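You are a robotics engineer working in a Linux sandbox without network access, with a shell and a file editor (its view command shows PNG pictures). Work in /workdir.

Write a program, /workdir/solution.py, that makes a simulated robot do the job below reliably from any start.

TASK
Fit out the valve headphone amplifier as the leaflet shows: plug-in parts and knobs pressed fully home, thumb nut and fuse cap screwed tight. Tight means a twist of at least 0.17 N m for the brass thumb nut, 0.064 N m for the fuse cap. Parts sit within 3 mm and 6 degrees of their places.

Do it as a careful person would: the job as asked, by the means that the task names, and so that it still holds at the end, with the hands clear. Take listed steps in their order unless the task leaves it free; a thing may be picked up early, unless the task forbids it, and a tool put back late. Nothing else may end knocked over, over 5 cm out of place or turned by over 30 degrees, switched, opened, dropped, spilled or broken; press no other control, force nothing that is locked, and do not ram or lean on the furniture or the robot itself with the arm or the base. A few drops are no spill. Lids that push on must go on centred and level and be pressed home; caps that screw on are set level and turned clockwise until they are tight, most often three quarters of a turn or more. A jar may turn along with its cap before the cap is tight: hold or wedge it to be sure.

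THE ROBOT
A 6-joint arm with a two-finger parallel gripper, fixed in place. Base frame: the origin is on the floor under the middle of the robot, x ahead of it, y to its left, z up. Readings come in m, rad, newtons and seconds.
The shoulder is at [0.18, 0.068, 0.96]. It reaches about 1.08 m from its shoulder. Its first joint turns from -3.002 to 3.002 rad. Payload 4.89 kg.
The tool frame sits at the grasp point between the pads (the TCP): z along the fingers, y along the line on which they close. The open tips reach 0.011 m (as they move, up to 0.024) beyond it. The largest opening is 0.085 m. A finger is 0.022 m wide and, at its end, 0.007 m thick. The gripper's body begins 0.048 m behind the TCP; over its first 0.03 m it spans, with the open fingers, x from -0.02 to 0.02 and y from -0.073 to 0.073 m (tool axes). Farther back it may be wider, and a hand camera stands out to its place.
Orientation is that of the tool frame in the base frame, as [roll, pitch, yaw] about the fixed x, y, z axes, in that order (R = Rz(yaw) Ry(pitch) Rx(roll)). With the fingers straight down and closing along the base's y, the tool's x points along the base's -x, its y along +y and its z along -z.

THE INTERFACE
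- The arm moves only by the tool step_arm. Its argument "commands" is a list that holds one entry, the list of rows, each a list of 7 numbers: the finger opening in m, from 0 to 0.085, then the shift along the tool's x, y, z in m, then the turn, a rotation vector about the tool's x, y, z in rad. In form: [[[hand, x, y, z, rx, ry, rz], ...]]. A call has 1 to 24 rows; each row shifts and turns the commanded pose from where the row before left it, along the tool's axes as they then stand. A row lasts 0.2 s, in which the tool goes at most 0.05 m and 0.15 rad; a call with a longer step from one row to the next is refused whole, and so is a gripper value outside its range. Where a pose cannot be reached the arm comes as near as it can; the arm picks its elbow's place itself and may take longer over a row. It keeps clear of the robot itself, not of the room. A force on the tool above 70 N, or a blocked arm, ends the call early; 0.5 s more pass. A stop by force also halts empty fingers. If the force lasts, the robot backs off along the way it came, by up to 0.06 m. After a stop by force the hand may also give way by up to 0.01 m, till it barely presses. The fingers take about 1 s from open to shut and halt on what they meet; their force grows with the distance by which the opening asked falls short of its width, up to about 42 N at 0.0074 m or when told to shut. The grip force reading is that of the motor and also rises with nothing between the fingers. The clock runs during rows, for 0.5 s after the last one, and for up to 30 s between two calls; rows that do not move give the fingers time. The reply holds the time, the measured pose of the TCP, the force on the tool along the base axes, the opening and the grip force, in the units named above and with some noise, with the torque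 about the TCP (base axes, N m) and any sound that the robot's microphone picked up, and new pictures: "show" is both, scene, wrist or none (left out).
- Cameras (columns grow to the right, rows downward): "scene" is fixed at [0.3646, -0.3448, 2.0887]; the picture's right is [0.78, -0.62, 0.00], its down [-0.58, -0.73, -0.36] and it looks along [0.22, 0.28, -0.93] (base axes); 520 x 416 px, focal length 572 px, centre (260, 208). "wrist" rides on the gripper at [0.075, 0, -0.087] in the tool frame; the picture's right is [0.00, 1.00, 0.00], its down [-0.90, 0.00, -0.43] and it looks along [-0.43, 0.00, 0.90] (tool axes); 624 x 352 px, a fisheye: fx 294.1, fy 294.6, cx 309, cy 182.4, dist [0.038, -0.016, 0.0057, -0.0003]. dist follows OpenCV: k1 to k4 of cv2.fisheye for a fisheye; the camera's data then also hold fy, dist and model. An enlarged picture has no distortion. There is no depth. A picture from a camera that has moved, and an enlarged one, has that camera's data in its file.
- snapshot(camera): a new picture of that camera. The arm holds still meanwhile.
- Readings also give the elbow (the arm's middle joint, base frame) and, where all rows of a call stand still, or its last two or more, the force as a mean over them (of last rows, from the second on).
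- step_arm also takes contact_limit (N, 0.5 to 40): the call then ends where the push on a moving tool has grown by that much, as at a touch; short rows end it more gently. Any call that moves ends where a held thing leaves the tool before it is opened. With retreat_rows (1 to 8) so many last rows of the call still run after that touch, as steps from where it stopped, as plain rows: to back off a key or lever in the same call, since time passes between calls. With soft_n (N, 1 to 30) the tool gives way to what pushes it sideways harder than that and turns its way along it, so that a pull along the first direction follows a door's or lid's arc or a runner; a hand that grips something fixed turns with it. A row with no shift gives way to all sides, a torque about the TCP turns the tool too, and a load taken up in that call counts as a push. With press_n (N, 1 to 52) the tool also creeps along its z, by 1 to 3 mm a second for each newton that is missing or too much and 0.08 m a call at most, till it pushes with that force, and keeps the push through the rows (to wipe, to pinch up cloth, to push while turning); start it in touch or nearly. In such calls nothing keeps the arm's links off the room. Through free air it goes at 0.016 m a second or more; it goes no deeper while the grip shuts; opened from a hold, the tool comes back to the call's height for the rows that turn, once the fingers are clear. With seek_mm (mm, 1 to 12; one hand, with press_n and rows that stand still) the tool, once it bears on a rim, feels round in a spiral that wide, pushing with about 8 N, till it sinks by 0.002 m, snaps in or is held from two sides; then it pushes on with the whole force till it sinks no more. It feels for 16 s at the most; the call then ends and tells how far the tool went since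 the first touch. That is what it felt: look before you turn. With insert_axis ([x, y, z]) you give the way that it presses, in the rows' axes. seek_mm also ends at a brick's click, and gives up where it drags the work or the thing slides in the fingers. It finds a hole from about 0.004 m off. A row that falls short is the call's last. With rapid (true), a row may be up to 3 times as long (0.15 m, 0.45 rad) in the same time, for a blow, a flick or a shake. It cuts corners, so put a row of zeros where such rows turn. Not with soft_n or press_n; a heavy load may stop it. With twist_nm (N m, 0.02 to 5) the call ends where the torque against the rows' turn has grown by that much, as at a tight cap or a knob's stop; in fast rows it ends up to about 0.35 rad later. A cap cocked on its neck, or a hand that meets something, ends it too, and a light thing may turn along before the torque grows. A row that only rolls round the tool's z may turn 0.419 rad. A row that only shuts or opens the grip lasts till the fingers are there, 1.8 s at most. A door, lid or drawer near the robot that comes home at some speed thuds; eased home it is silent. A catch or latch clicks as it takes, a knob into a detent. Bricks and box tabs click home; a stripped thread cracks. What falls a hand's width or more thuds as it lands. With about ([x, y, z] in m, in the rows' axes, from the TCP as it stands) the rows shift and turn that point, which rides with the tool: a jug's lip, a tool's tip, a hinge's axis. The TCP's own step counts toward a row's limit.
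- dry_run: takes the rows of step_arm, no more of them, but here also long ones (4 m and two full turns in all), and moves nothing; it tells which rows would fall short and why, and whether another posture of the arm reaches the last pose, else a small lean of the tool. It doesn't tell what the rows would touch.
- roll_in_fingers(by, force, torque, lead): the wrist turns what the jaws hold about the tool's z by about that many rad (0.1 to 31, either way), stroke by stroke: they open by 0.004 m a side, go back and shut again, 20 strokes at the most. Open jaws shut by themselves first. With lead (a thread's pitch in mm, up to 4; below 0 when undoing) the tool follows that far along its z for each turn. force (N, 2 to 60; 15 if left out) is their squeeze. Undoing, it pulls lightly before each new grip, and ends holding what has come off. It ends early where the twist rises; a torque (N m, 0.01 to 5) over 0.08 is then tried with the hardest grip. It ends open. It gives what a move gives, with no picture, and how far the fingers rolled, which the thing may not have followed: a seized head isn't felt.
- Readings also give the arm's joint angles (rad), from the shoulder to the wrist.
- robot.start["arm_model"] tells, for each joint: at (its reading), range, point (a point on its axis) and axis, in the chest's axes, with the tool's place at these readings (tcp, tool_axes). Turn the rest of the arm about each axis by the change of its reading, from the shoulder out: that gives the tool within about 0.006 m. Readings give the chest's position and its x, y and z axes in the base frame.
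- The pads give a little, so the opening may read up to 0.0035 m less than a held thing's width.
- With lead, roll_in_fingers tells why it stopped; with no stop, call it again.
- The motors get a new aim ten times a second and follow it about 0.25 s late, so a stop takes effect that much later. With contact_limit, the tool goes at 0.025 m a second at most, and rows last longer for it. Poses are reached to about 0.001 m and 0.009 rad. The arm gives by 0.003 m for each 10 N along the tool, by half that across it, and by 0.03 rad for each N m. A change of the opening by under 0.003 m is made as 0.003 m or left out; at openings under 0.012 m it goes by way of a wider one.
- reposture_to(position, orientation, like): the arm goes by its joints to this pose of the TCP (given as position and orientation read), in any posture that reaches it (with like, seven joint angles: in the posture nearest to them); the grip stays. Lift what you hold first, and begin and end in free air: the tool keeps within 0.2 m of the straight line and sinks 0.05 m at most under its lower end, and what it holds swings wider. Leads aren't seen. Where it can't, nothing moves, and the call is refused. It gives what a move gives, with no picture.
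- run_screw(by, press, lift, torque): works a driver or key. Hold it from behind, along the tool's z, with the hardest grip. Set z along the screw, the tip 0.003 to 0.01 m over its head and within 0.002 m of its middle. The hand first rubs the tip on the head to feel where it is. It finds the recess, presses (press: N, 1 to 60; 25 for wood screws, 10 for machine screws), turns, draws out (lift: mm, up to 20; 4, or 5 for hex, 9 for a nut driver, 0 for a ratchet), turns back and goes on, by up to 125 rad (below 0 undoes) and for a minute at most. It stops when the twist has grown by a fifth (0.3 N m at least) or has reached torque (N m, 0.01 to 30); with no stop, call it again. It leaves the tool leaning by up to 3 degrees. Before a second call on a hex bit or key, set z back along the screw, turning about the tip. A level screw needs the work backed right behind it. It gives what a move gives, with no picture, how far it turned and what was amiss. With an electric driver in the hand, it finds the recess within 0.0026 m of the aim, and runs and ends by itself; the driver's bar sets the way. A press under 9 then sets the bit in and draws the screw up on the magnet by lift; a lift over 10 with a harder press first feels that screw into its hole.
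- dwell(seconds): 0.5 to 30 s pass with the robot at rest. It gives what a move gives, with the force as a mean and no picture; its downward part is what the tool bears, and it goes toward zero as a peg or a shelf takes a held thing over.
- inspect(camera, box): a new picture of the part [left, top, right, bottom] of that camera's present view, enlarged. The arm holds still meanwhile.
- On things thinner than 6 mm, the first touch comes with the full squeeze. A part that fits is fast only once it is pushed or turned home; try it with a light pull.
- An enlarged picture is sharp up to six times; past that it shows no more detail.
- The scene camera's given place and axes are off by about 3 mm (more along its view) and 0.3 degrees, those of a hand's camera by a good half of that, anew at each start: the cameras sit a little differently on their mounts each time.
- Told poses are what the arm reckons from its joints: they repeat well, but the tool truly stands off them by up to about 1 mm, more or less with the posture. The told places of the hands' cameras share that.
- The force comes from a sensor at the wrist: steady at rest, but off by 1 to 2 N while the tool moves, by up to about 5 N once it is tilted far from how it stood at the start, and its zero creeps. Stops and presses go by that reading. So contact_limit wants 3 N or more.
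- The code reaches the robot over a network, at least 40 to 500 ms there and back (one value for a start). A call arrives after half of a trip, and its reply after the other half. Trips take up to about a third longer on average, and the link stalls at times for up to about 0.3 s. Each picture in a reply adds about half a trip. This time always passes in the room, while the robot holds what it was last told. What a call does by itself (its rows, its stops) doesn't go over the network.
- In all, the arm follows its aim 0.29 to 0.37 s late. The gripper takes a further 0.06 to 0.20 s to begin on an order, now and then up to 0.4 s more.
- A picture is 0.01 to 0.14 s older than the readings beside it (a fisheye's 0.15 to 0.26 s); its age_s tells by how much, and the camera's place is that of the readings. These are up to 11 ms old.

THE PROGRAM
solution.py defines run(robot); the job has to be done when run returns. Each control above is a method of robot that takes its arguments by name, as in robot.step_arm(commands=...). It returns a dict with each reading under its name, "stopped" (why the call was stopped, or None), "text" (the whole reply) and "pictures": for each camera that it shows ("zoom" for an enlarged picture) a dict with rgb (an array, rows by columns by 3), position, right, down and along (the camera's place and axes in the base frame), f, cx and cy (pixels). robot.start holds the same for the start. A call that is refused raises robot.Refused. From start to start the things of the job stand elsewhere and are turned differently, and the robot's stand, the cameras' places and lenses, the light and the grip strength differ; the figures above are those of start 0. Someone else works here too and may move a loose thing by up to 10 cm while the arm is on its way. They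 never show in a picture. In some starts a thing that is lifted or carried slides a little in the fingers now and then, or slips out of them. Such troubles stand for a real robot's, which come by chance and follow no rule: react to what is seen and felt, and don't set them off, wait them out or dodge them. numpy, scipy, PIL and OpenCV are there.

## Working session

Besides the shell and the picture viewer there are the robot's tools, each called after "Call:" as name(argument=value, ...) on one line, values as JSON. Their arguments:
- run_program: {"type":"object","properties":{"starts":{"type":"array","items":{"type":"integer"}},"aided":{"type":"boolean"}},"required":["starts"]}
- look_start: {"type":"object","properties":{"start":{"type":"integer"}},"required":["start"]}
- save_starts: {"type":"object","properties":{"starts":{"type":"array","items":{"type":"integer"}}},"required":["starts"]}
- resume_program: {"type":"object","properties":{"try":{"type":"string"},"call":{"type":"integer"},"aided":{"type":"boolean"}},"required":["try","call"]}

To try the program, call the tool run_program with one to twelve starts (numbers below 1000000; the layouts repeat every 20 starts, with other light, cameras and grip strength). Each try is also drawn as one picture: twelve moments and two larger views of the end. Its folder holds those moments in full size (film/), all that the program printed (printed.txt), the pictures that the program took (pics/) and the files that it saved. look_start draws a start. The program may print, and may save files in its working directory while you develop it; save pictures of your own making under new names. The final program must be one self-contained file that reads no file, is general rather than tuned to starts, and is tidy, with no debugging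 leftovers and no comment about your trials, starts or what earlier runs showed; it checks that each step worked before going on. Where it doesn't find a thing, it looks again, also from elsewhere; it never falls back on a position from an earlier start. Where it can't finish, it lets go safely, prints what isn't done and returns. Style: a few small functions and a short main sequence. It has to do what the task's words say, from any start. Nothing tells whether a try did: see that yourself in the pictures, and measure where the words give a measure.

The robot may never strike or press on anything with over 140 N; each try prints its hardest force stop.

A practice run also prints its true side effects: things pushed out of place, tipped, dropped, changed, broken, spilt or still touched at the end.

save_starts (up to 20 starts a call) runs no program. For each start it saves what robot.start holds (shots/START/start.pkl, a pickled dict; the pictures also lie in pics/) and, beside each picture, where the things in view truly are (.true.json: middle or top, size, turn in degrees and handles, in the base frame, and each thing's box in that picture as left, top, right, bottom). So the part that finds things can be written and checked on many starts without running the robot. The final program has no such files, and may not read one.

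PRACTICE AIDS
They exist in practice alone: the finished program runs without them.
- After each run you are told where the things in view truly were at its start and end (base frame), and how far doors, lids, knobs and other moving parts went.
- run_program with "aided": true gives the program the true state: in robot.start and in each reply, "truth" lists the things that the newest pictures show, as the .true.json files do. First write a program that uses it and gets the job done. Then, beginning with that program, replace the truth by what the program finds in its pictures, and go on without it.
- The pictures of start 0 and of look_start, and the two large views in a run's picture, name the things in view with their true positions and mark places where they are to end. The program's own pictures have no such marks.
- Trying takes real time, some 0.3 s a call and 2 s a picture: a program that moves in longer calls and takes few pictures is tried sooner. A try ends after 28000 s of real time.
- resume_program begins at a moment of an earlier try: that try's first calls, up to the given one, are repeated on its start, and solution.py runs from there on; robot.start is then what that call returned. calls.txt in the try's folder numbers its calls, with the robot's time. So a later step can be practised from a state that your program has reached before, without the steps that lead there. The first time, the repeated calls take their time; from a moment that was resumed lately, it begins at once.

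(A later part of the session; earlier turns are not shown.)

View /tmp/m.png

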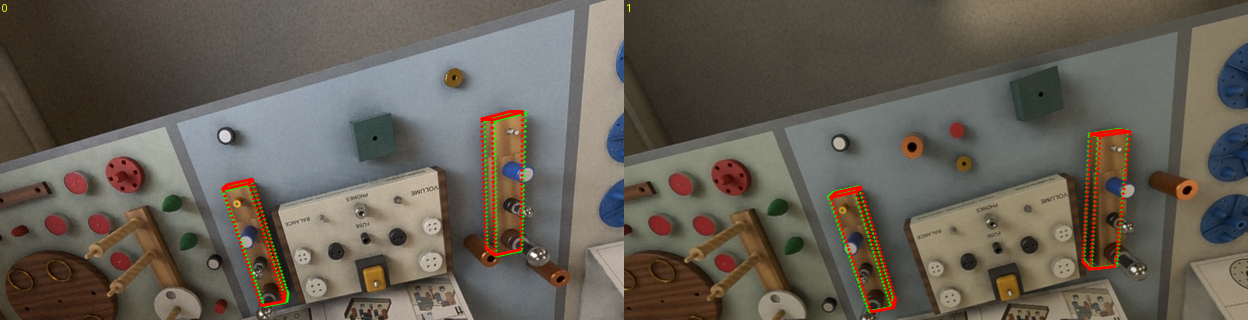

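```bash
cd /workdir; ls; ls dev src; cat dev/mk.sh; wc -l src/*.py; cat src/a_geometry.py src/b_vision.py
```

```text
dev
mont.py
pics
runs
shots
solution.py
src
start0
dev:
ba.py
base.py
bench.py
build.sh
col.py
e1.py
e2.py
e3.py
e4.py
e5.py
e6.py
e7.py
fin.py
lay.py
logger.py
logs.py
meas.py
mem.py
mk.sh
prof.py
rv.py
side.py
sm.py
src_v1
t1.py
t10.py
t11.py
t12.py
t13.py
t14.py
t15.py
t2.py
t3.py
t4.py
t5.py
t6.py
t7.py
t8.py
t9.py
yaw.py

src:
a_geometry.py
b_vision.py
c_arm.py
d_things.py
e_bench.py
f_plan.py
g_work.py
#!/bin/bash
cd /workdir; dev/build.sh; cat src/[a-z]_*.py dev/logger.py > solution.py; python3 -c "import ast;ast.parse(open('solution.py').read())"; wc -l solution.py
  214 src/a_geometry.py
  180 src/b_vision.py
  132 src/c_arm.py
   79 src/d_things.py
  139 src/e_bench.py
   93 src/f_plan.py
  216 src/g_work.py
 1053 total
"""Fits out the valve headphone amplifier. Lengths are in mm, angles in rad.

Every thing is described once, as a few boxes, cans and balls. That description serves to find
it in the hand camera's pictures, to measure its pose and to keep the hand clear of it.
"""
from collections import namedtuple
from functools import cached_property
from itertools import product

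import cv2
import numpy as np
from numpy.linalg import inv, norm
from scipy.optimize import least_squares
from scipy.spatial.transform import Rotation

UP = np.array([0.0, 0.0, 1.0])
TABLE = 740.0


class Trouble(Exception):
    """A step did not work."""


# ---------------------------------------------------------------- geometry

def frame(place=(0, 0, 0), turn=(0, 0, 0)):
    pose = np.eye(4)
    pose[:3, :3] = Rotation.from_rotvec(turn).as_matrix()
    pose[:3, 3] = place
    return pose


def put(pose, points):
    return np.asarray(points) @ pose[:3, :3].T + pose[:3, 3]


def turn_of(pose):
    return Rotation.from_matrix(pose[:3, :3]).as_rotvec()


def raised(pose, height):
    return frame(height * UP) @ pose


def dot(a, b):
    return (a * b) @ np.ones(3)


def unit(v):
    return v / (norm(v, axis=-1, keepdims=True) + 1e-12)


def heading(v):
    return np.arctan2(v[1], v[0])


def pointing_down(yaw, tilt=0.0):
    """Tool orientation that faces along yaw; a positive tilt swings the fingers forward."""
    return frame(turn=yaw * UP) @ frame(turn=(0, np.pi - tilt, 0))


Solid = namedtuple("Solid", "centre half curved colour")


def box(x_half, y_half, low, high, colour=None, x=0, y=0):
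    return Solid((x, y, (low + high) / 2), (x_half, y_half, (high - low) / 2), (0, 0, 0), colour)


def can(radius, low, high, colour=None, x=0, y=0):
    return box(radius, radius, low, high, colour, x, y)._replace(curved=(1, 1, 0))


def disc(radius, z, colour):
    return can(radius, z - 0.1, z + 0.1, colour)


def ball(radius, z, colour=None):
    return Solid((0, 0, z), (radius,) * 3, (1, 1, 1), colour)


def strokes(solid, eye):
    """A solid's edges and outlines, as seen from eye, as polylines about its centre."""
    (hx, hy, hz), eye = solid.half, eye - solid.centre
    angles = np.linspace(0, 2 * np.pi, int(np.clip(4 * hx, 16, 48)) + 1)
    circle = np.c_[np.cos(angles), np.sin(angles), 0 * angles]
    if solid.curved[2]:
        across = unit(np.cross(eye, (0.6, 0.8, 0)))
        plane = np.array([across, np.cross(unit(eye), across), UP])
        near = hx / norm(eye)
        return [hx * (near * unit(eye) + np.sqrt(1 - min(near, 1) ** 2) * circle @ plane)]

    def line(a, b):
        return np.linspace(a, b, int(np.clip(norm(a - b) / 2, 2, 30)) + 1)

    if solid.curved[0]:
        rims = [hx * circle]
        grazing = heading(eye) + np.arccos(hx / max(hx, norm(eye[:2]))) * np.array([-1, 1])
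        posts = hx * np.c_[np.cos(grazing), np.sin(grazing), [0, 0]]
    else:
        posts = np.array([[hx, hy, 0], [-hx, hy, 0], [-hx, -hy, 0], [hx, -hy, 0]])
        rims = [line(posts[k - 1], posts[k]) for k in range(4)]
    if hz < 0.5:
        return rims
    return ([rim + z * UP for rim in rims for z in (hz, -hz)]
            + [line(post - hz * UP, post + hz * UP) for post in posts])


class Body:
    """Solids that share a pose."""

    def __init__(self, solids, pose, kind=None):
        self.solids, self.pose, self.kind = solids, pose, kind
        self.centre, self.half, self.curved = (np.array([s[k] for s in solids], float) for k in range(3))

    def at(self, pose):
        return Body(self.solids, pose, self.kind)

    @property
    def place(self):
        return self.pose[:3, 3]

    @property
    def middle(self):
        return put(self.pose, self.centre[0])

    @property
    def top(self):
        """The height of the body over its own origin."""
        return (self.centre + self.half)[:, 2].max()

    @property
    def upright(self):
        return self.pose[2, 2] > 0.9

    @property
    def lying(self):
        return abs(self.pose[2, 2]) < 0.9

    @property
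    def round(self):
        return bool(self.curved[0, 0])

    def turned(self, degrees):
        """Copies turned about the vertical through the middle."""
        return [self.at(frame(self.middle, angle * UP) @ frame(-self.middle) @ self.pose)
                for angle in np.radians(degrees)]

    def distance(self, points):
        """How far each point is from each solid, 0 inside it."""
        offset = np.abs(put(inv(self.pose), points)[:, None] - self.centre)
        flat = np.maximum(offset - self.half, 0) * (1 - self.curved)
        radial = np.maximum(np.sqrt(dot(offset, offset * self.curved)) - self.half[:, 0], 0)
        return np.sqrt(dot(flat, flat) + radial ** 2)

    def hits(self, eye, points, shrink=0.0):
        """For each ray from eye to a point, and each solid: the share of the way at which it enters."""
        half = np.maximum(self.half - shrink, 1e-3)
        start = (put(inv(self.pose), eye) - self.centre) / half
        way = ((points - eye) @ self.pose[:3, :3])[:, None] / half + 1e-12
        near, far = (-np.sign(way) - start) / way, (np.sign(way) - start) / way
        a, b = dot(way, way * self.curved) + 1e-12, dot(way, start * self.curved)
        root = b * b - a * (dot(start, start * self.curved) - 1)
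        enter = np.maximum(near.max(2), (-b - np.sqrt(np.abs(root))) / a)
        leave = np.minimum(far.min(2), (-b + np.sqrt(np.abs(root))) / a)
        return np.where((root > 0) & (enter < leave) & (enter > 0), enter, np.inf)

    @property
    def opaque(self):
        return Body([s for s in self.solids if s.colour], self.pose)

    def outline(self, eye, others):
        """Points on the edges that can be seen from eye, and the edges' directions there."""
        own, own_eye = self.opaque, put(inv(self.pose), eye)
        lines = [line + s.centre for s in own.solids for line in strokes(s, own_eye)]
        points = put(self.pose, np.vstack([(line[1:] + line[:-1]) / 2 for line in lines]))
        ways = unit(np.vstack([np.diff(line, axis=0) for line in lines])) @ self.pose[:3, :3].T
        seen = in_sight(eye, points, [own, *others])
        return points[seen], ways[seen]

    def patches(self, eye, others):
        """For each colour, points of the surface that show it to eye."""
        own = self.opaque
        z = np.linspace(-0.95, 0.95, 30)
        pattern = 0.87 * unit(np.c_[np.cos(37 * z), np.sin(37 * z), z / np.sqrt(1 - z * z)])
        aims = put(self.pose, (own.centre[:, None] + own.half[:, None] * pattern).reshape(-1, 3))
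        shares = own.hits(eye, aims)
        points = eye + np.minimum(shares.min(1), 1)[:, None] * (aims - eye)
        colours = np.array([s.colour for s in own.solids])[shares.argmin(1)]
        seen = in_sight(eye, points, others)
        return {colour: thinned(points[seen & (colours == colour)], 24) for colour in set(colours[seen])}

    def cloud(self, spacing):
        """Points that fill the body."""
        points = []
        for centre, half, curved in zip(self.centre, self.half, self.curved):
            grid = np.array(list(product(*(np.linspace(-1, 1, int(2 * h / spacing) + 2) for h in half))))
            grid /= 1 + curved * (np.maximum(norm(grid * curved, axis=1, keepdims=True), 1) - 1)
            points.append(centre + half * grid)
        return put(self.pose, np.vstack(points))


def near(bodies, point, radius):
    return [body for body in bodies if body.distance(point[None]).min() < radius]


def in_sight(eye, points, bodies, shrink=0.15):
    seen = np.ones(len(points), bool)
    for body in bodies:
        seen &= body.hits(eye, points, shrink).min(1) > 1
    return seen


def thinned(items, most):
    return items[::len(items) // most + 1]


# ---------------------------------------------------------------- pictures

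# hue in degrees and its tolerance; ranges of saturation and of brightness against the picture's median
COLOURS = {
    "any": (0, 999, 0.0, 1.0, 0.0, 9.0),
    "vivid": (0, 999, 0.6, 1.0, 0.25, 9.0),
    "leaf": (125, 40, 0.3, 1.0, 0.1, 9.0),
    "black": (0, 999, 0.0, 1.0, 0.0, 0.7),
    "white": (0, 999, 0.0, 0.3, 0.8, 9.0),
    "steel": (0, 999, 0.0, 0.45, 0.2, 9.0),
    "cream": (42, 40, 0.05, 0.4, 0.9, 9.0),
    "green": (130, 55, 0.08, 0.4, 0.15, 0.9),
    "blue": (228, 18, 0.35, 1.0, 0.2, 9.0),
    "red": (2, 10, 0.5, 1.0, 0.2, 9.0),
    "copper": (23, 6, 0.45, 1.0, 0.2, 9.0),
    "brown": (24, 14, 0.3, 1.0, 0.1, 1.2),
    "wood": (32, 9, 0.4, 0.8, 0.3, 9.0),
    "brass": (42, 10, 0.5, 1.0, 0.2, 9.0),
}
UNSEEN = 0.2
LEVEL = (20, 20, 0, 0, 0, 0.3)


def packed(maps):
    """Maps of values from 0 to 1 as bytes, with a border that stands for all that lies outside the picture."""
    return np.array([np.uint8(255 * np.pad(layer, 1, constant_values=UNSEEN)) for layer in maps])


class View:
    """An enlarged picture of the hand camera."""

    def __init__(self, picture, tool, mount, opening):
        self.tool, self.mount, self.hand = tool, mount, gripper(opening, tool)
        self.f, self.middle = float(picture["f"]), np.array([picture["cx"], picture["cy"]]) - 0.5
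        self.rgb = cv2.GaussianBlur(picture["rgb"].astype(np.float32), (0, 0), 1.0)
        self.size = np.array(self.rgb.shape[1::-1])

    @property
    def eye(self):
        return (self.tool @ self.mount)[:3, 3]

    def pixels(self, points):
        seen = put(inv(self.tool @ self.mount), points)
        return self.middle + self.f * seen[..., :2] / np.maximum(seen[..., 2:], 1)

    def normals(self, points, ways):
        return unit(self.pixels(points + 0.1 * ways) - self.pixels(points)) @ [[0, -1], [1, 0]]

    def directions(self, points, ways):
        return np.round(heading(self.normals(points, ways).T) * 8 / np.pi).astype(int) % 8

    def shows(self, points, border=0):
        return (np.abs(self.pixels(points) - self.size / 2) < self.size / 2 - border).all(-1)

    @cached_property
    def edges(self):
        """For eight directions, how clearly an edge across that direction passes by each pixel."""
        tone = np.log(self.rgb + 25)
        dx, dy = (cv2.Sobel(tone, -1, *order, scale=1 / 8) for order in ((1, 0), (0, 1)))
        xx, xy, yy = (dx * dx).sum(2), (dx * dy).sum(2), (dy * dy).sum(2)
        normal, clear = np.arctan2(2 * xy, xx - yy) / 2, (xx + yy) / (xx + yy + 0.025 ** 2)
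        return packed(cv2.dilate(clear * np.cos(normal - k * np.pi / 8) ** 8, np.ones((3, 3))) for k in range(8))

    @cached_property
    def colours(self):
        """For each colour, how well each pixel agrees with it."""
        hue, saturation, value = cv2.split(cv2.cvtColor(self.rgb, cv2.COLOR_RGB2HSV))
        value = np.log((value + 1) / np.median(value))

        def likeness(centre, slack, pale, rich, dark, bright):
            return np.exp(-(np.maximum(np.abs((hue - centre + 180) % 360 - 180) / slack - 1, 0) * 2) ** 2
                          - ((saturation - np.clip(saturation, pale, rich)) / 0.1) ** 2
                          - ((value - np.clip(value, np.log(dark + 0.01), np.log(bright))) / 0.25) ** 2)

        return {name: packed([likeness(*ranges)]) for name, ranges in COLOURS.items()}

    def sample(self, maps, layers, points, shifts=np.zeros((1, 3))):
        """For each shift of the points, the mean of the maps at their pixels."""
        camera = inv(self.tool @ self.mount)
        seen = np.float32(put(camera, points).T)[:, None] + np.float32(camera[:3, :3] @ shifts.T)[..., None]
        scale = self.f / np.maximum(seen[2], 1)
        column, row = (np.clip(seen[k] * scale + float(self.middle[k] + 1.5), 0, int(self.size[k] + 1)).astype(int)
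                       for k in range(2))
        return maps[layers, row, column].mean(-1) / 255

    def support(self, body, others=()):
        """The share of the body's outline in view that has an edge in the picture, and that outline's length."""
        points, ways = body.outline(self.eye, [self.hand, *others])
        points, ways = points[self.shows(points, 2)], ways[self.shows(points, 2)]
        if len(points) < 9:
            return 0.0, 0
        return self.sample(self.edges, self.directions(points, ways), points)[0], len(points)

    def agreement(self, body, others=()):
        return self.support(body, others)[0]

    def search(self, body, reach=3, others=()):
        """Slides the body level, by up to reach, to where it looks most like the picture: score and body."""
        if reach > 4:
            score, body = self.slide(body, reach, [], near(others, body.place, reach + 30))
            if not score:
                return score, body
        return self.slide(body, min(reach, 4), [self.hand, *others], [])

    def slide(self, body, reach, hiding, blocking):
        points, ways = (thinned(v, 250) for v in body.outline(self.eye, hiding))
        patches = body.patches(self.eye, hiding)
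        step = 3 * norm(body.place - self.eye) / self.f
        ticks = step * np.arange(-int(reach / step), int(reach / step) + 1)
        shifts = np.stack(np.meshgrid(ticks, ticks, [0]), -1).reshape(-1, 3)
        shifts = shifts[norm(shifts, axis=1) <= reach]
        for other in blocking:
            shifts = shifts[other.distance(body.middle + shifts).min(1) > 0.7 * body.half[0].min()]
        if not (len(points) and len(shifts) and patches):
            return 0.0, body
        colour = np.prod([self.sample(self.colours[name], 0, spots, shifts) ** (1 / len(patches))
                          for name, spots in patches.items()], axis=0)
        likely = np.argsort(-colour)[:600]
        scores = colour[likely] * self.sample(self.edges, self.directions(points, ways), points, shifts[likely])
        score = np.average([scores.max(), UNSEEN], weights=[len(points), 12])
        return score, body.at(frame(shifts[likely[scores.argmax()]]) @ body.pose)

    def marks(self, body, span, others):
        """Outline points with the edge found within span of each: point, pixel and pixel normal per mm."""
        scale = self.f / norm(body.place - self.eye)
        steps = np.arange(-int(2 * span * scale) - 6, int(2 * span * scale) + 7) / 2
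        points, ways = body.outline(self.eye, [self.hand, *others])
        inside = self.shows(points, steps[-1] + 1)
        points, normals = points[inside], self.normals(points[inside], ways[inside])
        if not len(points):
            return points, normals, normals
        grid = (self.pixels(points)[:, None] + steps[:, None] * normals[:, None]).astype(np.float32)
        profile = cv2.remap(self.rgb, grid[..., 0], grid[..., 1], cv2.INTER_LINEAR)
        slope, steps = norm(profile[:, 2:] - profile[:, :-2], axis=2), steps[1:-1]
        peak = (slope * np.exp(-(steps / steps[-1]) ** 2))[:, 1:-1].argmax(1) + 1
        for _ in range(3):
            before, top, after = (slope[np.arange(len(peak)), peak + k] for k in (-1, 0, 1))
            peak = np.clip(peak + (after > top) - (before > top), 1, len(steps) - 2)
        found = (top >= np.maximum(before, after)) & (top > 3)
        offset = steps[peak] + (before - after) / np.minimum(before - 2 * top + after, -1e-6) / 4
        return points[found], (self.pixels(points) + offset[:, None] * normals)[found], normals[found] / scale


def best_match(views, guesses, reach, others=()):
    """The score and the body that the pictures bear out best, within reach of one of the guesses."""
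    matches = [view.search(guess, reach, others) for view, guess in product(views, guesses)
               if view.shows(guess.middle, -reach * view.f / norm(guess.place - view.eye))]
    return max(matches, key=lambda match: match[0], default=(0.0, None))


def fit(views, body, leeway=LEVEL, basis=None, others=(), spans=(3, 1.5, 0.7), mount_leeway=(0,) * 6):
    """Moves the body, and the camera on its mount, till the outline lies on the pictures' edges.

    A leeway tells how far each of the three shifts and turns is expected to go, along the axes of basis.
    """
    basis = frame(body.place) if basis is None else basis
    spread, mount = np.r_[leeway, mount_leeway].astype(float), views[0].mount
    free = np.flatnonzero(spread)

    def moved(x):
        change = np.zeros(12)
        change[free] = x * spread[free]
        for view in views:
            view.mount = mount @ frame(change[6:9], change[9:])
        return basis @ frame(change[:3], change[3:6]) @ inv(basis) @ body.pose

    def misfit(x, pose, marks):
        step = moved(x) @ inv(pose)
        gaps = [((view.pixels(put(step, points)) - pixels) * normals).sum(1)
                for view, (points, pixels, normals) in zip(views, marks)]
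        return np.concatenate([*gaps, 0.1 * x])

    x = np.zeros(len(free))
    for span in spans:
        pose = moved(x)
        marks = [view.marks(body.at(pose), span, others) for view in views]
        x = least_squares(misfit, x, args=(pose, marks), loss="cauchy", f_scale=span / 3, max_nfev=15).x
    return body.at(moved(x))
```

```bash
cd /workdir; cat src/c_arm.py src/d_things.py
```

```text
# ---------------------------------------------------------------- the arm

SHOULDER = np.array([60.0, 0.0, 960.0])
CAMERA = frame((75, 0, -87), (0, -0.4449, 0)) @ frame(turn=np.pi / 2 * UP)
WIDE_OPEN = 85.0
LAST_JOINT = 2.95


def finger_reach(opening):
    """How far the finger tips stand beyond the tool's origin."""
    return np.interp(opening, [12, 30, 42, 56, 70, 85], [24.3, 23.6, 22.5, 20.2, 16.5, 11])


def gripper(opening, pose=np.eye(4)):
    tip, gap = finger_reach(opening), opening / 2
    solids = [box(20, 26, -100, -48), box(20, 42, -100, -75), can(38, -150, -100),
              box(12, 17, -130, -83, x=-42), box(16, 16, -115, -89, x=80), box(20, 12, -115, -100, x=50)]
    for side in (-1, 1):
        solids += [box(11, 3.5, tip - 37.5, tip, y=side * (gap + 3.5)),
                   box(7, 3.5, tip - 45, tip - 6.5, y=side * (gap + 10)),
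                   box(14, 16, tip - 60, tip - 38, y=side * (gap + 16)),
                   box(19, 18 + gap / 8, -92, tip - 60, y=side * (44 + gap / 8))]
    return Body(solids, pose)


def wrist_axes(place, axis):
    """The middle of the wrist and the axes of its first two joints, for a tool along axis."""
    middle = place - 242 * axis
    out = middle - SHOULDER
    pan = heading(out) - np.arcsin(134 / max(134, norm(out[:2])))
    side = np.array([-np.sin(pan), np.cos(pan), 0])
    return middle, side, unit(np.cross(axis, side))


def posture(tool):
    """The reach that is left over, the last joint's angle and the wrist joints' places."""
    x, axis = tool[:3, 0], tool[:3, 2]
    middle, side, link = wrist_axes(tool[:3, 3], axis)
    second = middle - 100 * link
    roll = np.arctan2(np.cross(x, link) @ axis, -x @ link)
    return 817 - norm(second - 134 * side - SHOULDER), roll, np.array([middle, second, second - 127 * side])


def path(start, end, step):
    """Tool poses along a straight line, turning so that the last joint stays within its range."""
    rolls = posture(start)[1], posture(end)[1]

    def between(share):
        mixed = start + share * (end - start)
        place, axis = mixed[:3, 3], unit(mixed[:3, 2])
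        x = -put(frame(turn=axis * np.interp(share, (0, 1), rolls)), wrist_axes(place, axis)[2])
        return np.vstack([np.c_[x, np.cross(axis, x), axis, place], (0, 0, 0, 1)])

    count = int(norm(end[:3, 3] - start[:3, 3]) / step) + 1
    while True:
        poses = [between(k / count) for k in range(count + 1)]
        if all(norm(turn_of(inv(a) @ b)) < 0.14 for a, b in zip(poses, poses[1:])):
            return poses
        count += 1 + count // 5


class Arm:
    def __init__(self, robot):
        self.robot, self.hand, self.mount = robot, WIDE_OPEN, CAMERA
        self.aim, self.heard = None, ""
        self.read(robot.start)

    def read(self, reply):
        """Takes in a reply. The commanded pose lies within a motor step of the measured one."""
        self.reply, self.opening = reply, 1000 * reply["grip_width"]
        self.heard += str(reply.get("heard", ""))
        turn = Rotation.from_euler("xyz", reply["orientation"]).as_rotvec()
        self.tool = frame(1000 * np.array(reply["position"]), turn)
        lead = np.eye(4) if self.aim is None else inv(self.tool) @ self.aim
        self.aim = self.tool @ frame(np.clip(lead[:3, 3], -0.6, 0.6), np.clip(turn_of(lead), -0.005, 0.005))

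    @property
    def place(self):
        return self.tool[:3, 3]

    def send(self, poses, **options):
        """Runs through the poses, the first being the present one. False if it was stopped."""
        steps = [inv(a) @ b for a, b in zip(poses, poses[1:])]
        rows = [[self.hand / 1000, *(s[:3, 3] / 1000).tolist(), *turn_of(s).tolist()] for s in steps]
        for k in range(0, len(rows), 24):
            self.aim = poses[min(k + 24, len(rows))]
            self.read(self.robot.step_arm(commands=[rows[k:k + 24]], **options))
            if self.reply["stopped"]:
                return False
        return True

    def hold(self, rows, **options):
        return self.send([self.aim] * (rows + 1), **options)

    def grip(self, opening):
        self.hand = min(opening, WIDE_OPEN)
        self.hold(3)

    def press(self, force, rows, **options):
        """Pushes straight down."""
        self.hold(rows, press_n=force, insert_axis=(-self.aim[2, :3]).tolist(), **options)

    def move(self, *goals, step=45, **options):
        poses = [self.aim]
        for goal in goals:
            poses += path(poses[-1], goal, step)[1:] + [goal]
        return self.send(poses, **options)

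    def picture(self, point, half):
        """An enlarged picture of what lies within half of the point."""
        seen = put(inv(self.tool @ self.mount), point)
        middle = (309, 182) + 296 * np.arctan2(norm(seen[:2]), seen[2]) * unit(seen[:2])
        size = max(296 * np.arctan2(half, norm(seen)), 45)
        middle = np.clip(middle, (20, 20), (604, 332))
        corners = np.clip(np.r_[middle - size, middle + size], 0, (624, 352) * 2)
        reply = self.robot.inspect(camera="wrist", box=corners.round().astype(int).tolist())
        return View(reply["pictures"]["zoom"], self.tool, self.mount, self.opening)

    def rise(self):
        self.move(raised(self.aim, max(0, TABLE + 240 - self.place[2])))

    def view(self, point, half, distance, swing=0.0, slant=-0.17):
        """Takes the camera above the point, as upright as the reach allows, for a picture."""
        for tilt in np.arange(0, 0.8, 0.1):
            tool = pointing_down(heading(point) + swing, tilt * np.cos(swing))
            tool[:3, 3] = point - put(tool @ CAMERA, (0, slant * distance, distance))
            if posture(tool)[0] > 15:
                break
        self.move(tool)
        return self.picture(point, half)


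# ---------------------------------------------------------------- the things

DECK, RACK_TOP = 50.0, 34.0


def both(solid):
    """A solid and its mirror image across the middle of the chassis."""
    return [solid, solid._replace(centre=np.multiply(solid.centre, (-1, 1, 1)))]


def pins(radius, length, spots):
    return [can(radius, -length, 0, "any", x, y) for x, y in spots]


def square(half):
    return list(product((-half, half), repeat=2))


CHASSIS = [box(128, 90, 0, DECK, "cream"), *both(box(5.7, 89.5, 0, DECK, "brown", 133.7)),
           *both(can(17.9, DECK, 64.6, "cream", 100, 55)), *both(can(13.4, DECK, 64.6, "cream", 108, -8)),
           *both(can(13.4, DECK, 64.6, "black", 52, -2)), *both(can(2.9, 53, 66.3, "steel", 62, -62)),
           can(6.8, DECK, 71.8, "black", 0, -14), can(8.6, DECK, 83, "steel", 0, -64),
           box(24.6, 24.6, DECK, 80, "black", 0, 50), box(15.8, 20.5, 80, 93, "brass", 0, 50),
           can(2.8, 93, 113.2, "steel", 0, 50)]
RACK = [box(113, 22, 0, RACK_TOP, "wood")]
SHEET = [box(160, 205, -0.1, 0.1, "white", 160)]
STAND = [box(170, 220, -300, 10, None, 160)]
# the table, and the neighbours' places on either side
SURROUNDINGS = [box(600, 900, -50, 0), box(500, 200, 0, 190, y=-580), box(500, 200, 0, 190, y=595)]

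# grip: width between the fingers; depth: how far the finger tips go below the top;
# slot: where it stands in a rack, if it comes in one; places: where it belongs on the chassis;
# turns: how many ways round it fits; entry: how far above its place it first meets the chassis;
# sunk: below this height over its place it has found the way in; push: the most force that the grip may give it;
# thread: its pitch and the torque to tighten it with
Kind = namedtuple("Kind", "name solids grip depth slot places turns entry sunk push thread", defaults=[None])
ANY_WAY = 24
LEAFLET = [
    Kind("transformer cover", [box(28, 28, 0, 52.5, "green"), disc(3.5, 52.5, "black"), box(26, 26, -0.1, 0.1, "any")],
         56, 25, None, [(0, 50, DECK)], 4, 45, 4, 10),
    Kind("thumb nut", [can(12.2, 5, 14, "brass"), can(7, 0, 5, "brass"), disc(3.5, 14, "brass"), disc(3.5, 0, "any")],
         25, 11, None, [(0, 50, 103)], ANY_WAY, 11, 8.5, 8, (1.0, 0.22)),
    Kind("fuse", [can(2.9, 0, 32, "steel")],
         6.3, 8, (-92, 0, 22), [(0, -14, 51)], ANY_WAY, 21, 5, 8),
    Kind("fuse cap", [can(11, 0, 23.7, "red"), disc(7.5, 0, "any")],
         22, 14, None, [(0, -14, 64)], ANY_WAY, 19, 7, 8, (2.0, 0.1)),
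    Kind("capacitor", [can(12.4, 0, 45.4, "blue"), disc(9.5, 46.5, "white"), *pins(1.2, 12, [(-6, 0), (6, 0)])],
         25, 22, (-35, 0, RACK_TOP), [(-52, -2, 65), (52, -2, 65)], 2, 12, 8, 30),
    Kind("small valve", [can(11.4, 0, 14.5, "black"), can(10.4, 14.5, 46), ball(10.4, 46.3, "steel"),
                         *pins(1, 11, square(4.2))],
         21, 26, (23, 0, RACK_TOP), [(-108, -8, 65), (108, -8, 65)], 4, 11, 8, 30),
    Kind("valve screen", [can(15.4, 0, 75.8, "copper"), disc(7, 75.8, "black"), disc(14, 0, "any")],
         31.4, 22, None, [(-108, -8, DECK), (108, -8, DECK)], ANY_WAY, 72, 5, 10),
    Kind("large valve", [can(16.3, 0, 25, "brown"), can(15.5, 25, 80), ball(15.5, 80, "steel"),
                         *pins(1.4, 13, square(5.8))],
         31, 34, (83, 0, RACK_TOP), [(-100, 55, 65), (100, 55, 65)], 4, 13, 9.5, 30),
    Kind("knob", [can(12.8, 0, 18.2, "black"), disc(9, 18.2, "white"), disc(3.2, 0, "any")],
         26, 14, None, [(-62, -62, 54), (62, -62, 54)], ANY_WAY, 13, 6, 14),
    Kind("jack adapter", [can(5.9, 0, 22.3, "vivid"), disc(5.9, 22.3, "any"), disc(1.7, 22.4, "any"),
                          can(3.2, -30, 0, "vivid")],
         12, 16, (-92, 0, RACK_TOP), [(0, -64, 82)], ANY_WAY, 31, 20, 38),
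]


def upside_down(part):
    return frame(part.top * UP, (np.pi, 0, 0))


def on_its_side(part):
    return frame(part.half[0, 0] * UP, (0, np.pi / 2, 0)) @ frame(-part.centre[0])


def ways_to_rest(part, spot, step):
    """The part in each pose in which it could rest on the spot, turned in steps of so many degrees."""
    turns = [0] if part.round else range(0, 90, step)
    return [*part.at(spot).turned(turns), *part.at(spot @ upside_down(part)).turned(turns),
            *part.at(spot @ on_its_side(part)).turned(range(0, 360, step))]
```

```bash
cd /workdir; cat src/e_bench.py src/f_plan.py
```

```text
# ---------------------------------------------------------------- the bench

LIKELY = 0.38
SURVEY = [(-110, 240), (120, 240), (120, 0), (120, -240), (-110, -240), (-110, 0)]
TILES = list(product(range(-200, 201, 100), range(-300, 301, 100), [0]))


def find_furniture(arm):
    """The chassis and the racks to its left and right, looked for where the scene camera points."""
    scene = arm.robot.start["pictures"]["scene"]
    eye, ray = 1000 * np.array(scene["position"]), np.array(scene["along"])
    middle = eye + ray * (TABLE - eye[2]) / ray[2]
    for ahead, swing in ((40, 0), (-60, 0.6), (120, -0.6)):
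        spot = frame(middle, heading(middle) * UP) @ frame((ahead, 0, 0))
        view = arm.view(spot[:3, 3], 480, 600, swing)
        score, chassis = best_match([view], Body(CHASSIS, spot).turned(range(0, 360, 5)), 260)
        beside = [frame(chassis.place, heading(chassis.place) * UP) @ frame((0, y, 0)) for y in (215, -215)]
        racks = [best_match([view], Body(RACK, pose).turned(range(-40, 41, 4)), 130, [chassis]) for pose in beside]
        if min(score, racks[0][0], racks[1][0]) > LIKELY:
            return view, *(fit([view], body, spans=(10, 5, 3)) for body in (chassis, racks[0][1], racks[1][1]))
    raise Trouble("the chassis and its racks are not to be seen")


def clutter(view, known):
    """Posts that stand for the strongly coloured things which the known bodies do not account for."""
    ticks = np.arange(-200, 200, 8)
    spots = np.array(list(product(ticks + view.eye[0], ticks + view.eye[1], [TABLE + 30])))
    spots = spots[view.shows(spots, 3)]
    colourful = np.maximum(view.colours["vivid"], view.colours["leaf"])
    spots = spots[view.sample(colourful, 0, np.zeros((1, 3)), spots) > 0.8]
    ground = view.eye + (spots - view.eye) * (view.eye[2] - TABLE) / (view.eye[2] - TABLE - 30)
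    spots = spots[in_sight(view.eye, ground, [view.hand, *known], shrink=-8)]
    return [Body([can(5, -30, 30)], frame(spot)) for spot in spots]


def evidence(views, body, others):
    """Grows with each piece of the outline that the pictures show, and falls with each that they do not."""
    return sum((share - 0.45) * length for share, length in (view.support(body, others) for view in views))


class Bench:
    """What stands where. The bench's frame lies between the racks, with x away from the robot."""

    def __init__(self, arm):
        self.arm, self.fitted, self.loose = arm, [], []
        overview, self.chassis, *self.racks = find_furniture(arm)
        left, right = (rack.place for rack in self.racks)
        self.pose = frame((left + right) / 2, (heading(left - right) - np.pi / 2) * UP)
        sheet = overview.search(Body(SHEET, self.pose @ frame((150, 0, 5), (0, -np.pi / 3, 0))), 110)[1]
        self.surroundings = [Body(STAND, sheet.pose), Body(SURROUNDINGS, self.pose)]
        self.take_stock(self.as_supplied)

    def things(self, but=None):
        return [body for body in (self.chassis, *self.racks, *self.fitted, *self.loose) if body is not but]

    def obstacles(self, but=None):
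        return self.things(but) + self.surroundings + self.clutter

    def homes(self, kind):
        """The places for this kind of part that are still empty."""
        taken = sum(part.kind is kind for part in self.fitted)
        return [self.chassis.pose @ frame(place) for place in kind.places[taken:]]

    def missing(self, kind):
        return len(self.homes(kind)) > sum(part.kind is kind for part in self.loose)

    def move_chassis(self, pose):
        change = pose @ inv(self.chassis.pose)
        for body in (self.chassis, *self.fitted):
            body.pose = change @ body.pose
        return change

    def look_round(self, swing):
        """Pictures of the whole bench. They also tell the furniture's poses and how the camera sits."""
        arm = self.arm
        views = [arm.view(put(self.pose, (x, y, 0)), 170, 380, swing) for x, y in SURVEY]
        close = [arm.view(self.chassis.place + 55 * UP, 165, 245, side) for side in (-1.5, 1.5)]
        self.move_chassis(best_match(close, self.chassis.turned(range(-30, 31, 5)), 110)[1].pose)
        self.move_chassis(fit(views + close, self.chassis, others=self.fitted, spans=(6, 3, 1.5, 1, 0.7),
                              mount_leeway=(2, 2, 3, 0.004, 0.004, 0.004)).pose)
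        arm.mount = views[0].mount
        self.racks = [fit(views, rack, others=[self.chassis]) for rack in self.racks]
        return views

    def take_stock(self, expected, swing=0.0):
        """Finds the parts that are not fitted yet, the big ones first: where they are expected, else anywhere."""
        views, self.loose = self.look_round(swing), []
        kinds = [kind for kind in sorted(LEAFLET, key=lambda kind: -kind.grip) for _ in kind.places]
        for kind in kinds:
            score, part = best_match(views, *expected(kind), self.things()) if self.missing(kind) else (0, None)
            LOG.note("found", name=kind.name, score=score, pose=part and part.pose)  # DEV
            self.loose += [part] if score > 0.45 else []
        for kind in kinds:
            part = self.hunt(kind, views) if self.missing(kind) else None
            self.loose += [part] if part else []
        known = self.things() + self.surroundings[:1]
        self.clutter = [post for view in views for post in clutter(view, known)
                        if self.surroundings[1].distance(post.place[None]).min() > 0]

    def as_supplied(self, kind):
        """The poses to try for a part that stands in its rack or on the table, and how far round them to look."""
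        part = Body(kind.solids, np.eye(4), kind)
        if kind.slot:
            return [part.at(rack.pose @ frame(kind.slot, np.pi / 2 * UP)) for rack in self.racks], 5
        turns = [0] if part.round else range(0, 90, 10)
        return [guess for tile in TILES for guess in part.at(self.pose @ frame(tile)).turned(turns)], 72

    def hunt(self, kind, views):
        """Looks for a part in any pose on the table, the racks and the chassis, and examines the likeliest finds."""
        part, others = Body(kind.solids, np.eye(4), kind), self.things()
        spots = [self.pose @ frame(tile) for tile in TILES]
        spots += [rack.pose @ frame((x, 0, RACK_TOP)) for rack in self.racks for x in (-80, 0, 80)]
        spots += [self.chassis.pose @ frame((x, y, DECK)) for x in (-90, 0, 90) for y in (-45, 45)]
        finds = [(*best_match(views, ways_to_rest(part, spot, 30), 72, others + self.surroundings), spot[2, 3])
                 for spot in spots]
        seats = [part.at(raised(home, height)) for home in self.homes(kind) for height in range(0, kind.entry, 4)]
        finds.append((*best_match(views, seats + (self.as_supplied(kind)[0] if kind.slot else []), 4, others), None))
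        tried = []
        for score, guess, level in sorted(finds, key=lambda find: -find[0]):
            if score > UNSEEN and len(tried) < 6 and not near(tried, guess.middle, 5):
                tried.append(guess)
                if seen := self.examine(guess, level):
                    return seen

    def examine(self, guess, level):
        """Measures a part that rests at this level from three sides. None if it is not there."""
        views = [self.arm.view(guess.middle, guess.top / 2 + 45, 360, swing, 0.1) for swing in (-1.5, 0, 1.5)]
        others = near(self.things(), guess.middle, 150)
        ways = ways_to_rest(guess, frame((*guess.middle[:2], level)), 15) if level else [guess]
        matches = sorted((best_match(views, [way], 15 if level else 4) for way in ways), key=lambda match: -match[0])
        fits = [fit(views, body, (20, 20, 3, 0.05, 0.05, 0.3), frame(body.middle), others) for _, body in matches[:8]]
        rolls = np.radians(range(0, 360 // guess.kind.turns, 3)) if guess.round and guess.kind.turns < ANY_WAY else [0]
        part = max((body.at(body.pose @ frame(turn=roll * UP)) for body in fits for roll in rolls),
                   key=lambda body: evidence(views, body, others))
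        score = np.mean([view.search(part, 0.1, others)[0] for view in views])
        LOG.note("examined", name=guess.kind.name, score=score, pose=part.pose, guess=guess.pose, level=level, mount=self.arm.mount)  # DEV
        return part if score > 0.5 else None


# ---------------------------------------------------------------- planning

TURNS = np.array([frame(turn=2 * np.pi * k / ANY_WAY * UP) for k in range(ANY_WAY)])
PITCHES = np.radians([0, 7, 14, 21, 30, 38, 45, 52, 60, 75, 90])
MOST_TILT = 1.15
SLACK = 12
COLLISION = 1000

# grasp: the tool's pose in the part's frame; target: the pose that the part is to have
Move = namedtuple("Move", "cost part grasp target")


def grasps(part):
    """Tool poses in the part's frame, with the pads round one of its ends and clear of what it lies on."""
    kind = part.kind
    for pitch, end in product(np.r_[PITCHES, -PITCHES[1:]], (np.eye(4), upside_down(part))):
        along = part.top - kind.depth + 4 * np.cos(pitch) + 11 * abs(np.sin(pitch))
        aside = 0 if part.upright else max(0, 4 * abs(np.sin(pitch)) + 11 * np.cos(pitch) + 2 - part.half[0, 0])
        grasp = (frame((-np.sign(pitch) * aside, 0, along)) @ pointing_down(0, pitch)
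                 @ frame((4 - finger_reach(kind.grip)) * UP))
        if part.lying:
            yield from end @ frame(turn=heading((part.pose @ end)[2]) * UP) @ TURNS[::ANY_WAY // 2] @ grasp
        else:
            yield from end @ TURNS[::1 if part.round else ANY_WAY // 4] @ grasp


def gaps(tool, points, bodies):
    """How near the points that ride with the tool, or the wrist, come to each solid."""
    points, wrist = put(tool, points), posture(tool)[2]
    return np.concatenate([np.minimum(body.distance(points).min(0), body.distance(wrist).min(0) - 65) for body in bodies])


def lean(tools, most):
    """The cost of each tool pose's tilt. The fingers have to close level."""
    tilt = np.arccos(np.clip(-tools[..., 2, 2], -1, 1))
    return np.where((tilt < most) & (np.abs(tools[..., 2, 1]) < 0.2), 75 * tilt ** 2, np.inf)


def awkwardness(tool, hand, bodies):
    """How ill a tool pose suits the arm and how near the hand, given as points, comes to the bodies."""
    spare, roll, _ = posture(raised(tool, 50))
    if spare < 0 or abs(roll) > LAST_JOINT - 0.1:
        return np.inf
    room = gaps(tool, hand, bodies)
    return COLLISION * (room <= 0).sum() + 100 * np.exp(-room.clip(0) / 3).sum() + 30 * np.exp(-spare / 20) + 0.3 * roll ** 2


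def plan(bench, part, target, turns=ANY_WAY, most_tilt=MOST_TILT):
    """The grasp that best suits both the part's present pose and its target, in one of so many turns."""
    hand, costs = gripper(part.kind.grip + SLACK).cloud(10), {}
    here, there = (near(bench.obstacles(but=part), pose[:3, 3], 260) for pose in (part.pose, target))

    def cost(tool, bodies):
        key = (tool.round(2) + 0).tobytes()
        if key not in costs:
            costs[key] = awkwardness(tool, hand, bodies)
        return costs[key]

    holds, targets = np.array(list(grasps(part))), target @ TURNS[::ANY_WAY // turns]
    leans = lean(part.pose @ holds, MOST_TILT) + lean(targets[:, None] @ holds, most_tilt)
    best = Move(np.inf, part, None, None)
    for turn, hold in zip(*np.unravel_index(leans.argsort(None), leans.shape)):
        if leans[turn, hold] >= best.cost:
            break
        total = leans[turn, hold] + cost(part.pose @ holds[hold], here) + cost(targets[turn] @ holds[hold], there)
        if total < best.cost:
            best = Move(total, part, holds[hold], targets[turn])
    return best


def free_spots(bench, part):
    """The three roomiest spots on the near side of the table, each facing the robot."""
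    spots = put(bench.pose, list(product((-185, -160), range(-280, 281, 40), [0])))
    room = np.min([body.distance(spots + 60 * UP).min(1) for body in bench.things(but=part) + bench.clutter], axis=0)
    return [frame(spot, heading(-spot) * UP) for spot in spots[np.argsort(-room)[:3]]]


def next_move(bench, kind):
    """The move that fits a part of this kind and True; else one that puts it down handier and False."""
    parts = [part for part in bench.loose if part.kind is kind]
    if not parts:
        raise Trouble("it is not to be seen")
    home = bench.homes(kind)[0]
    best = min((plan(bench, part, home, kind.turns, 0.03 if kind.thread else MOST_TILT) for part in parts), key=lambda m: m.cost)
    if best.cost < COLLISION:
        return best, True
    for rest in [on_its_side(parts[0])] if kind.slot else [np.eye(4), on_its_side(parts[0])]:
        aside = min((plan(bench, part, spot @ rest) for part in parts for spot in free_spots(bench, part)), key=lambda m: m.cost)
        if aside.cost < COLLISION:
            return aside, False
    raise Trouble("it is not to be reached")
```

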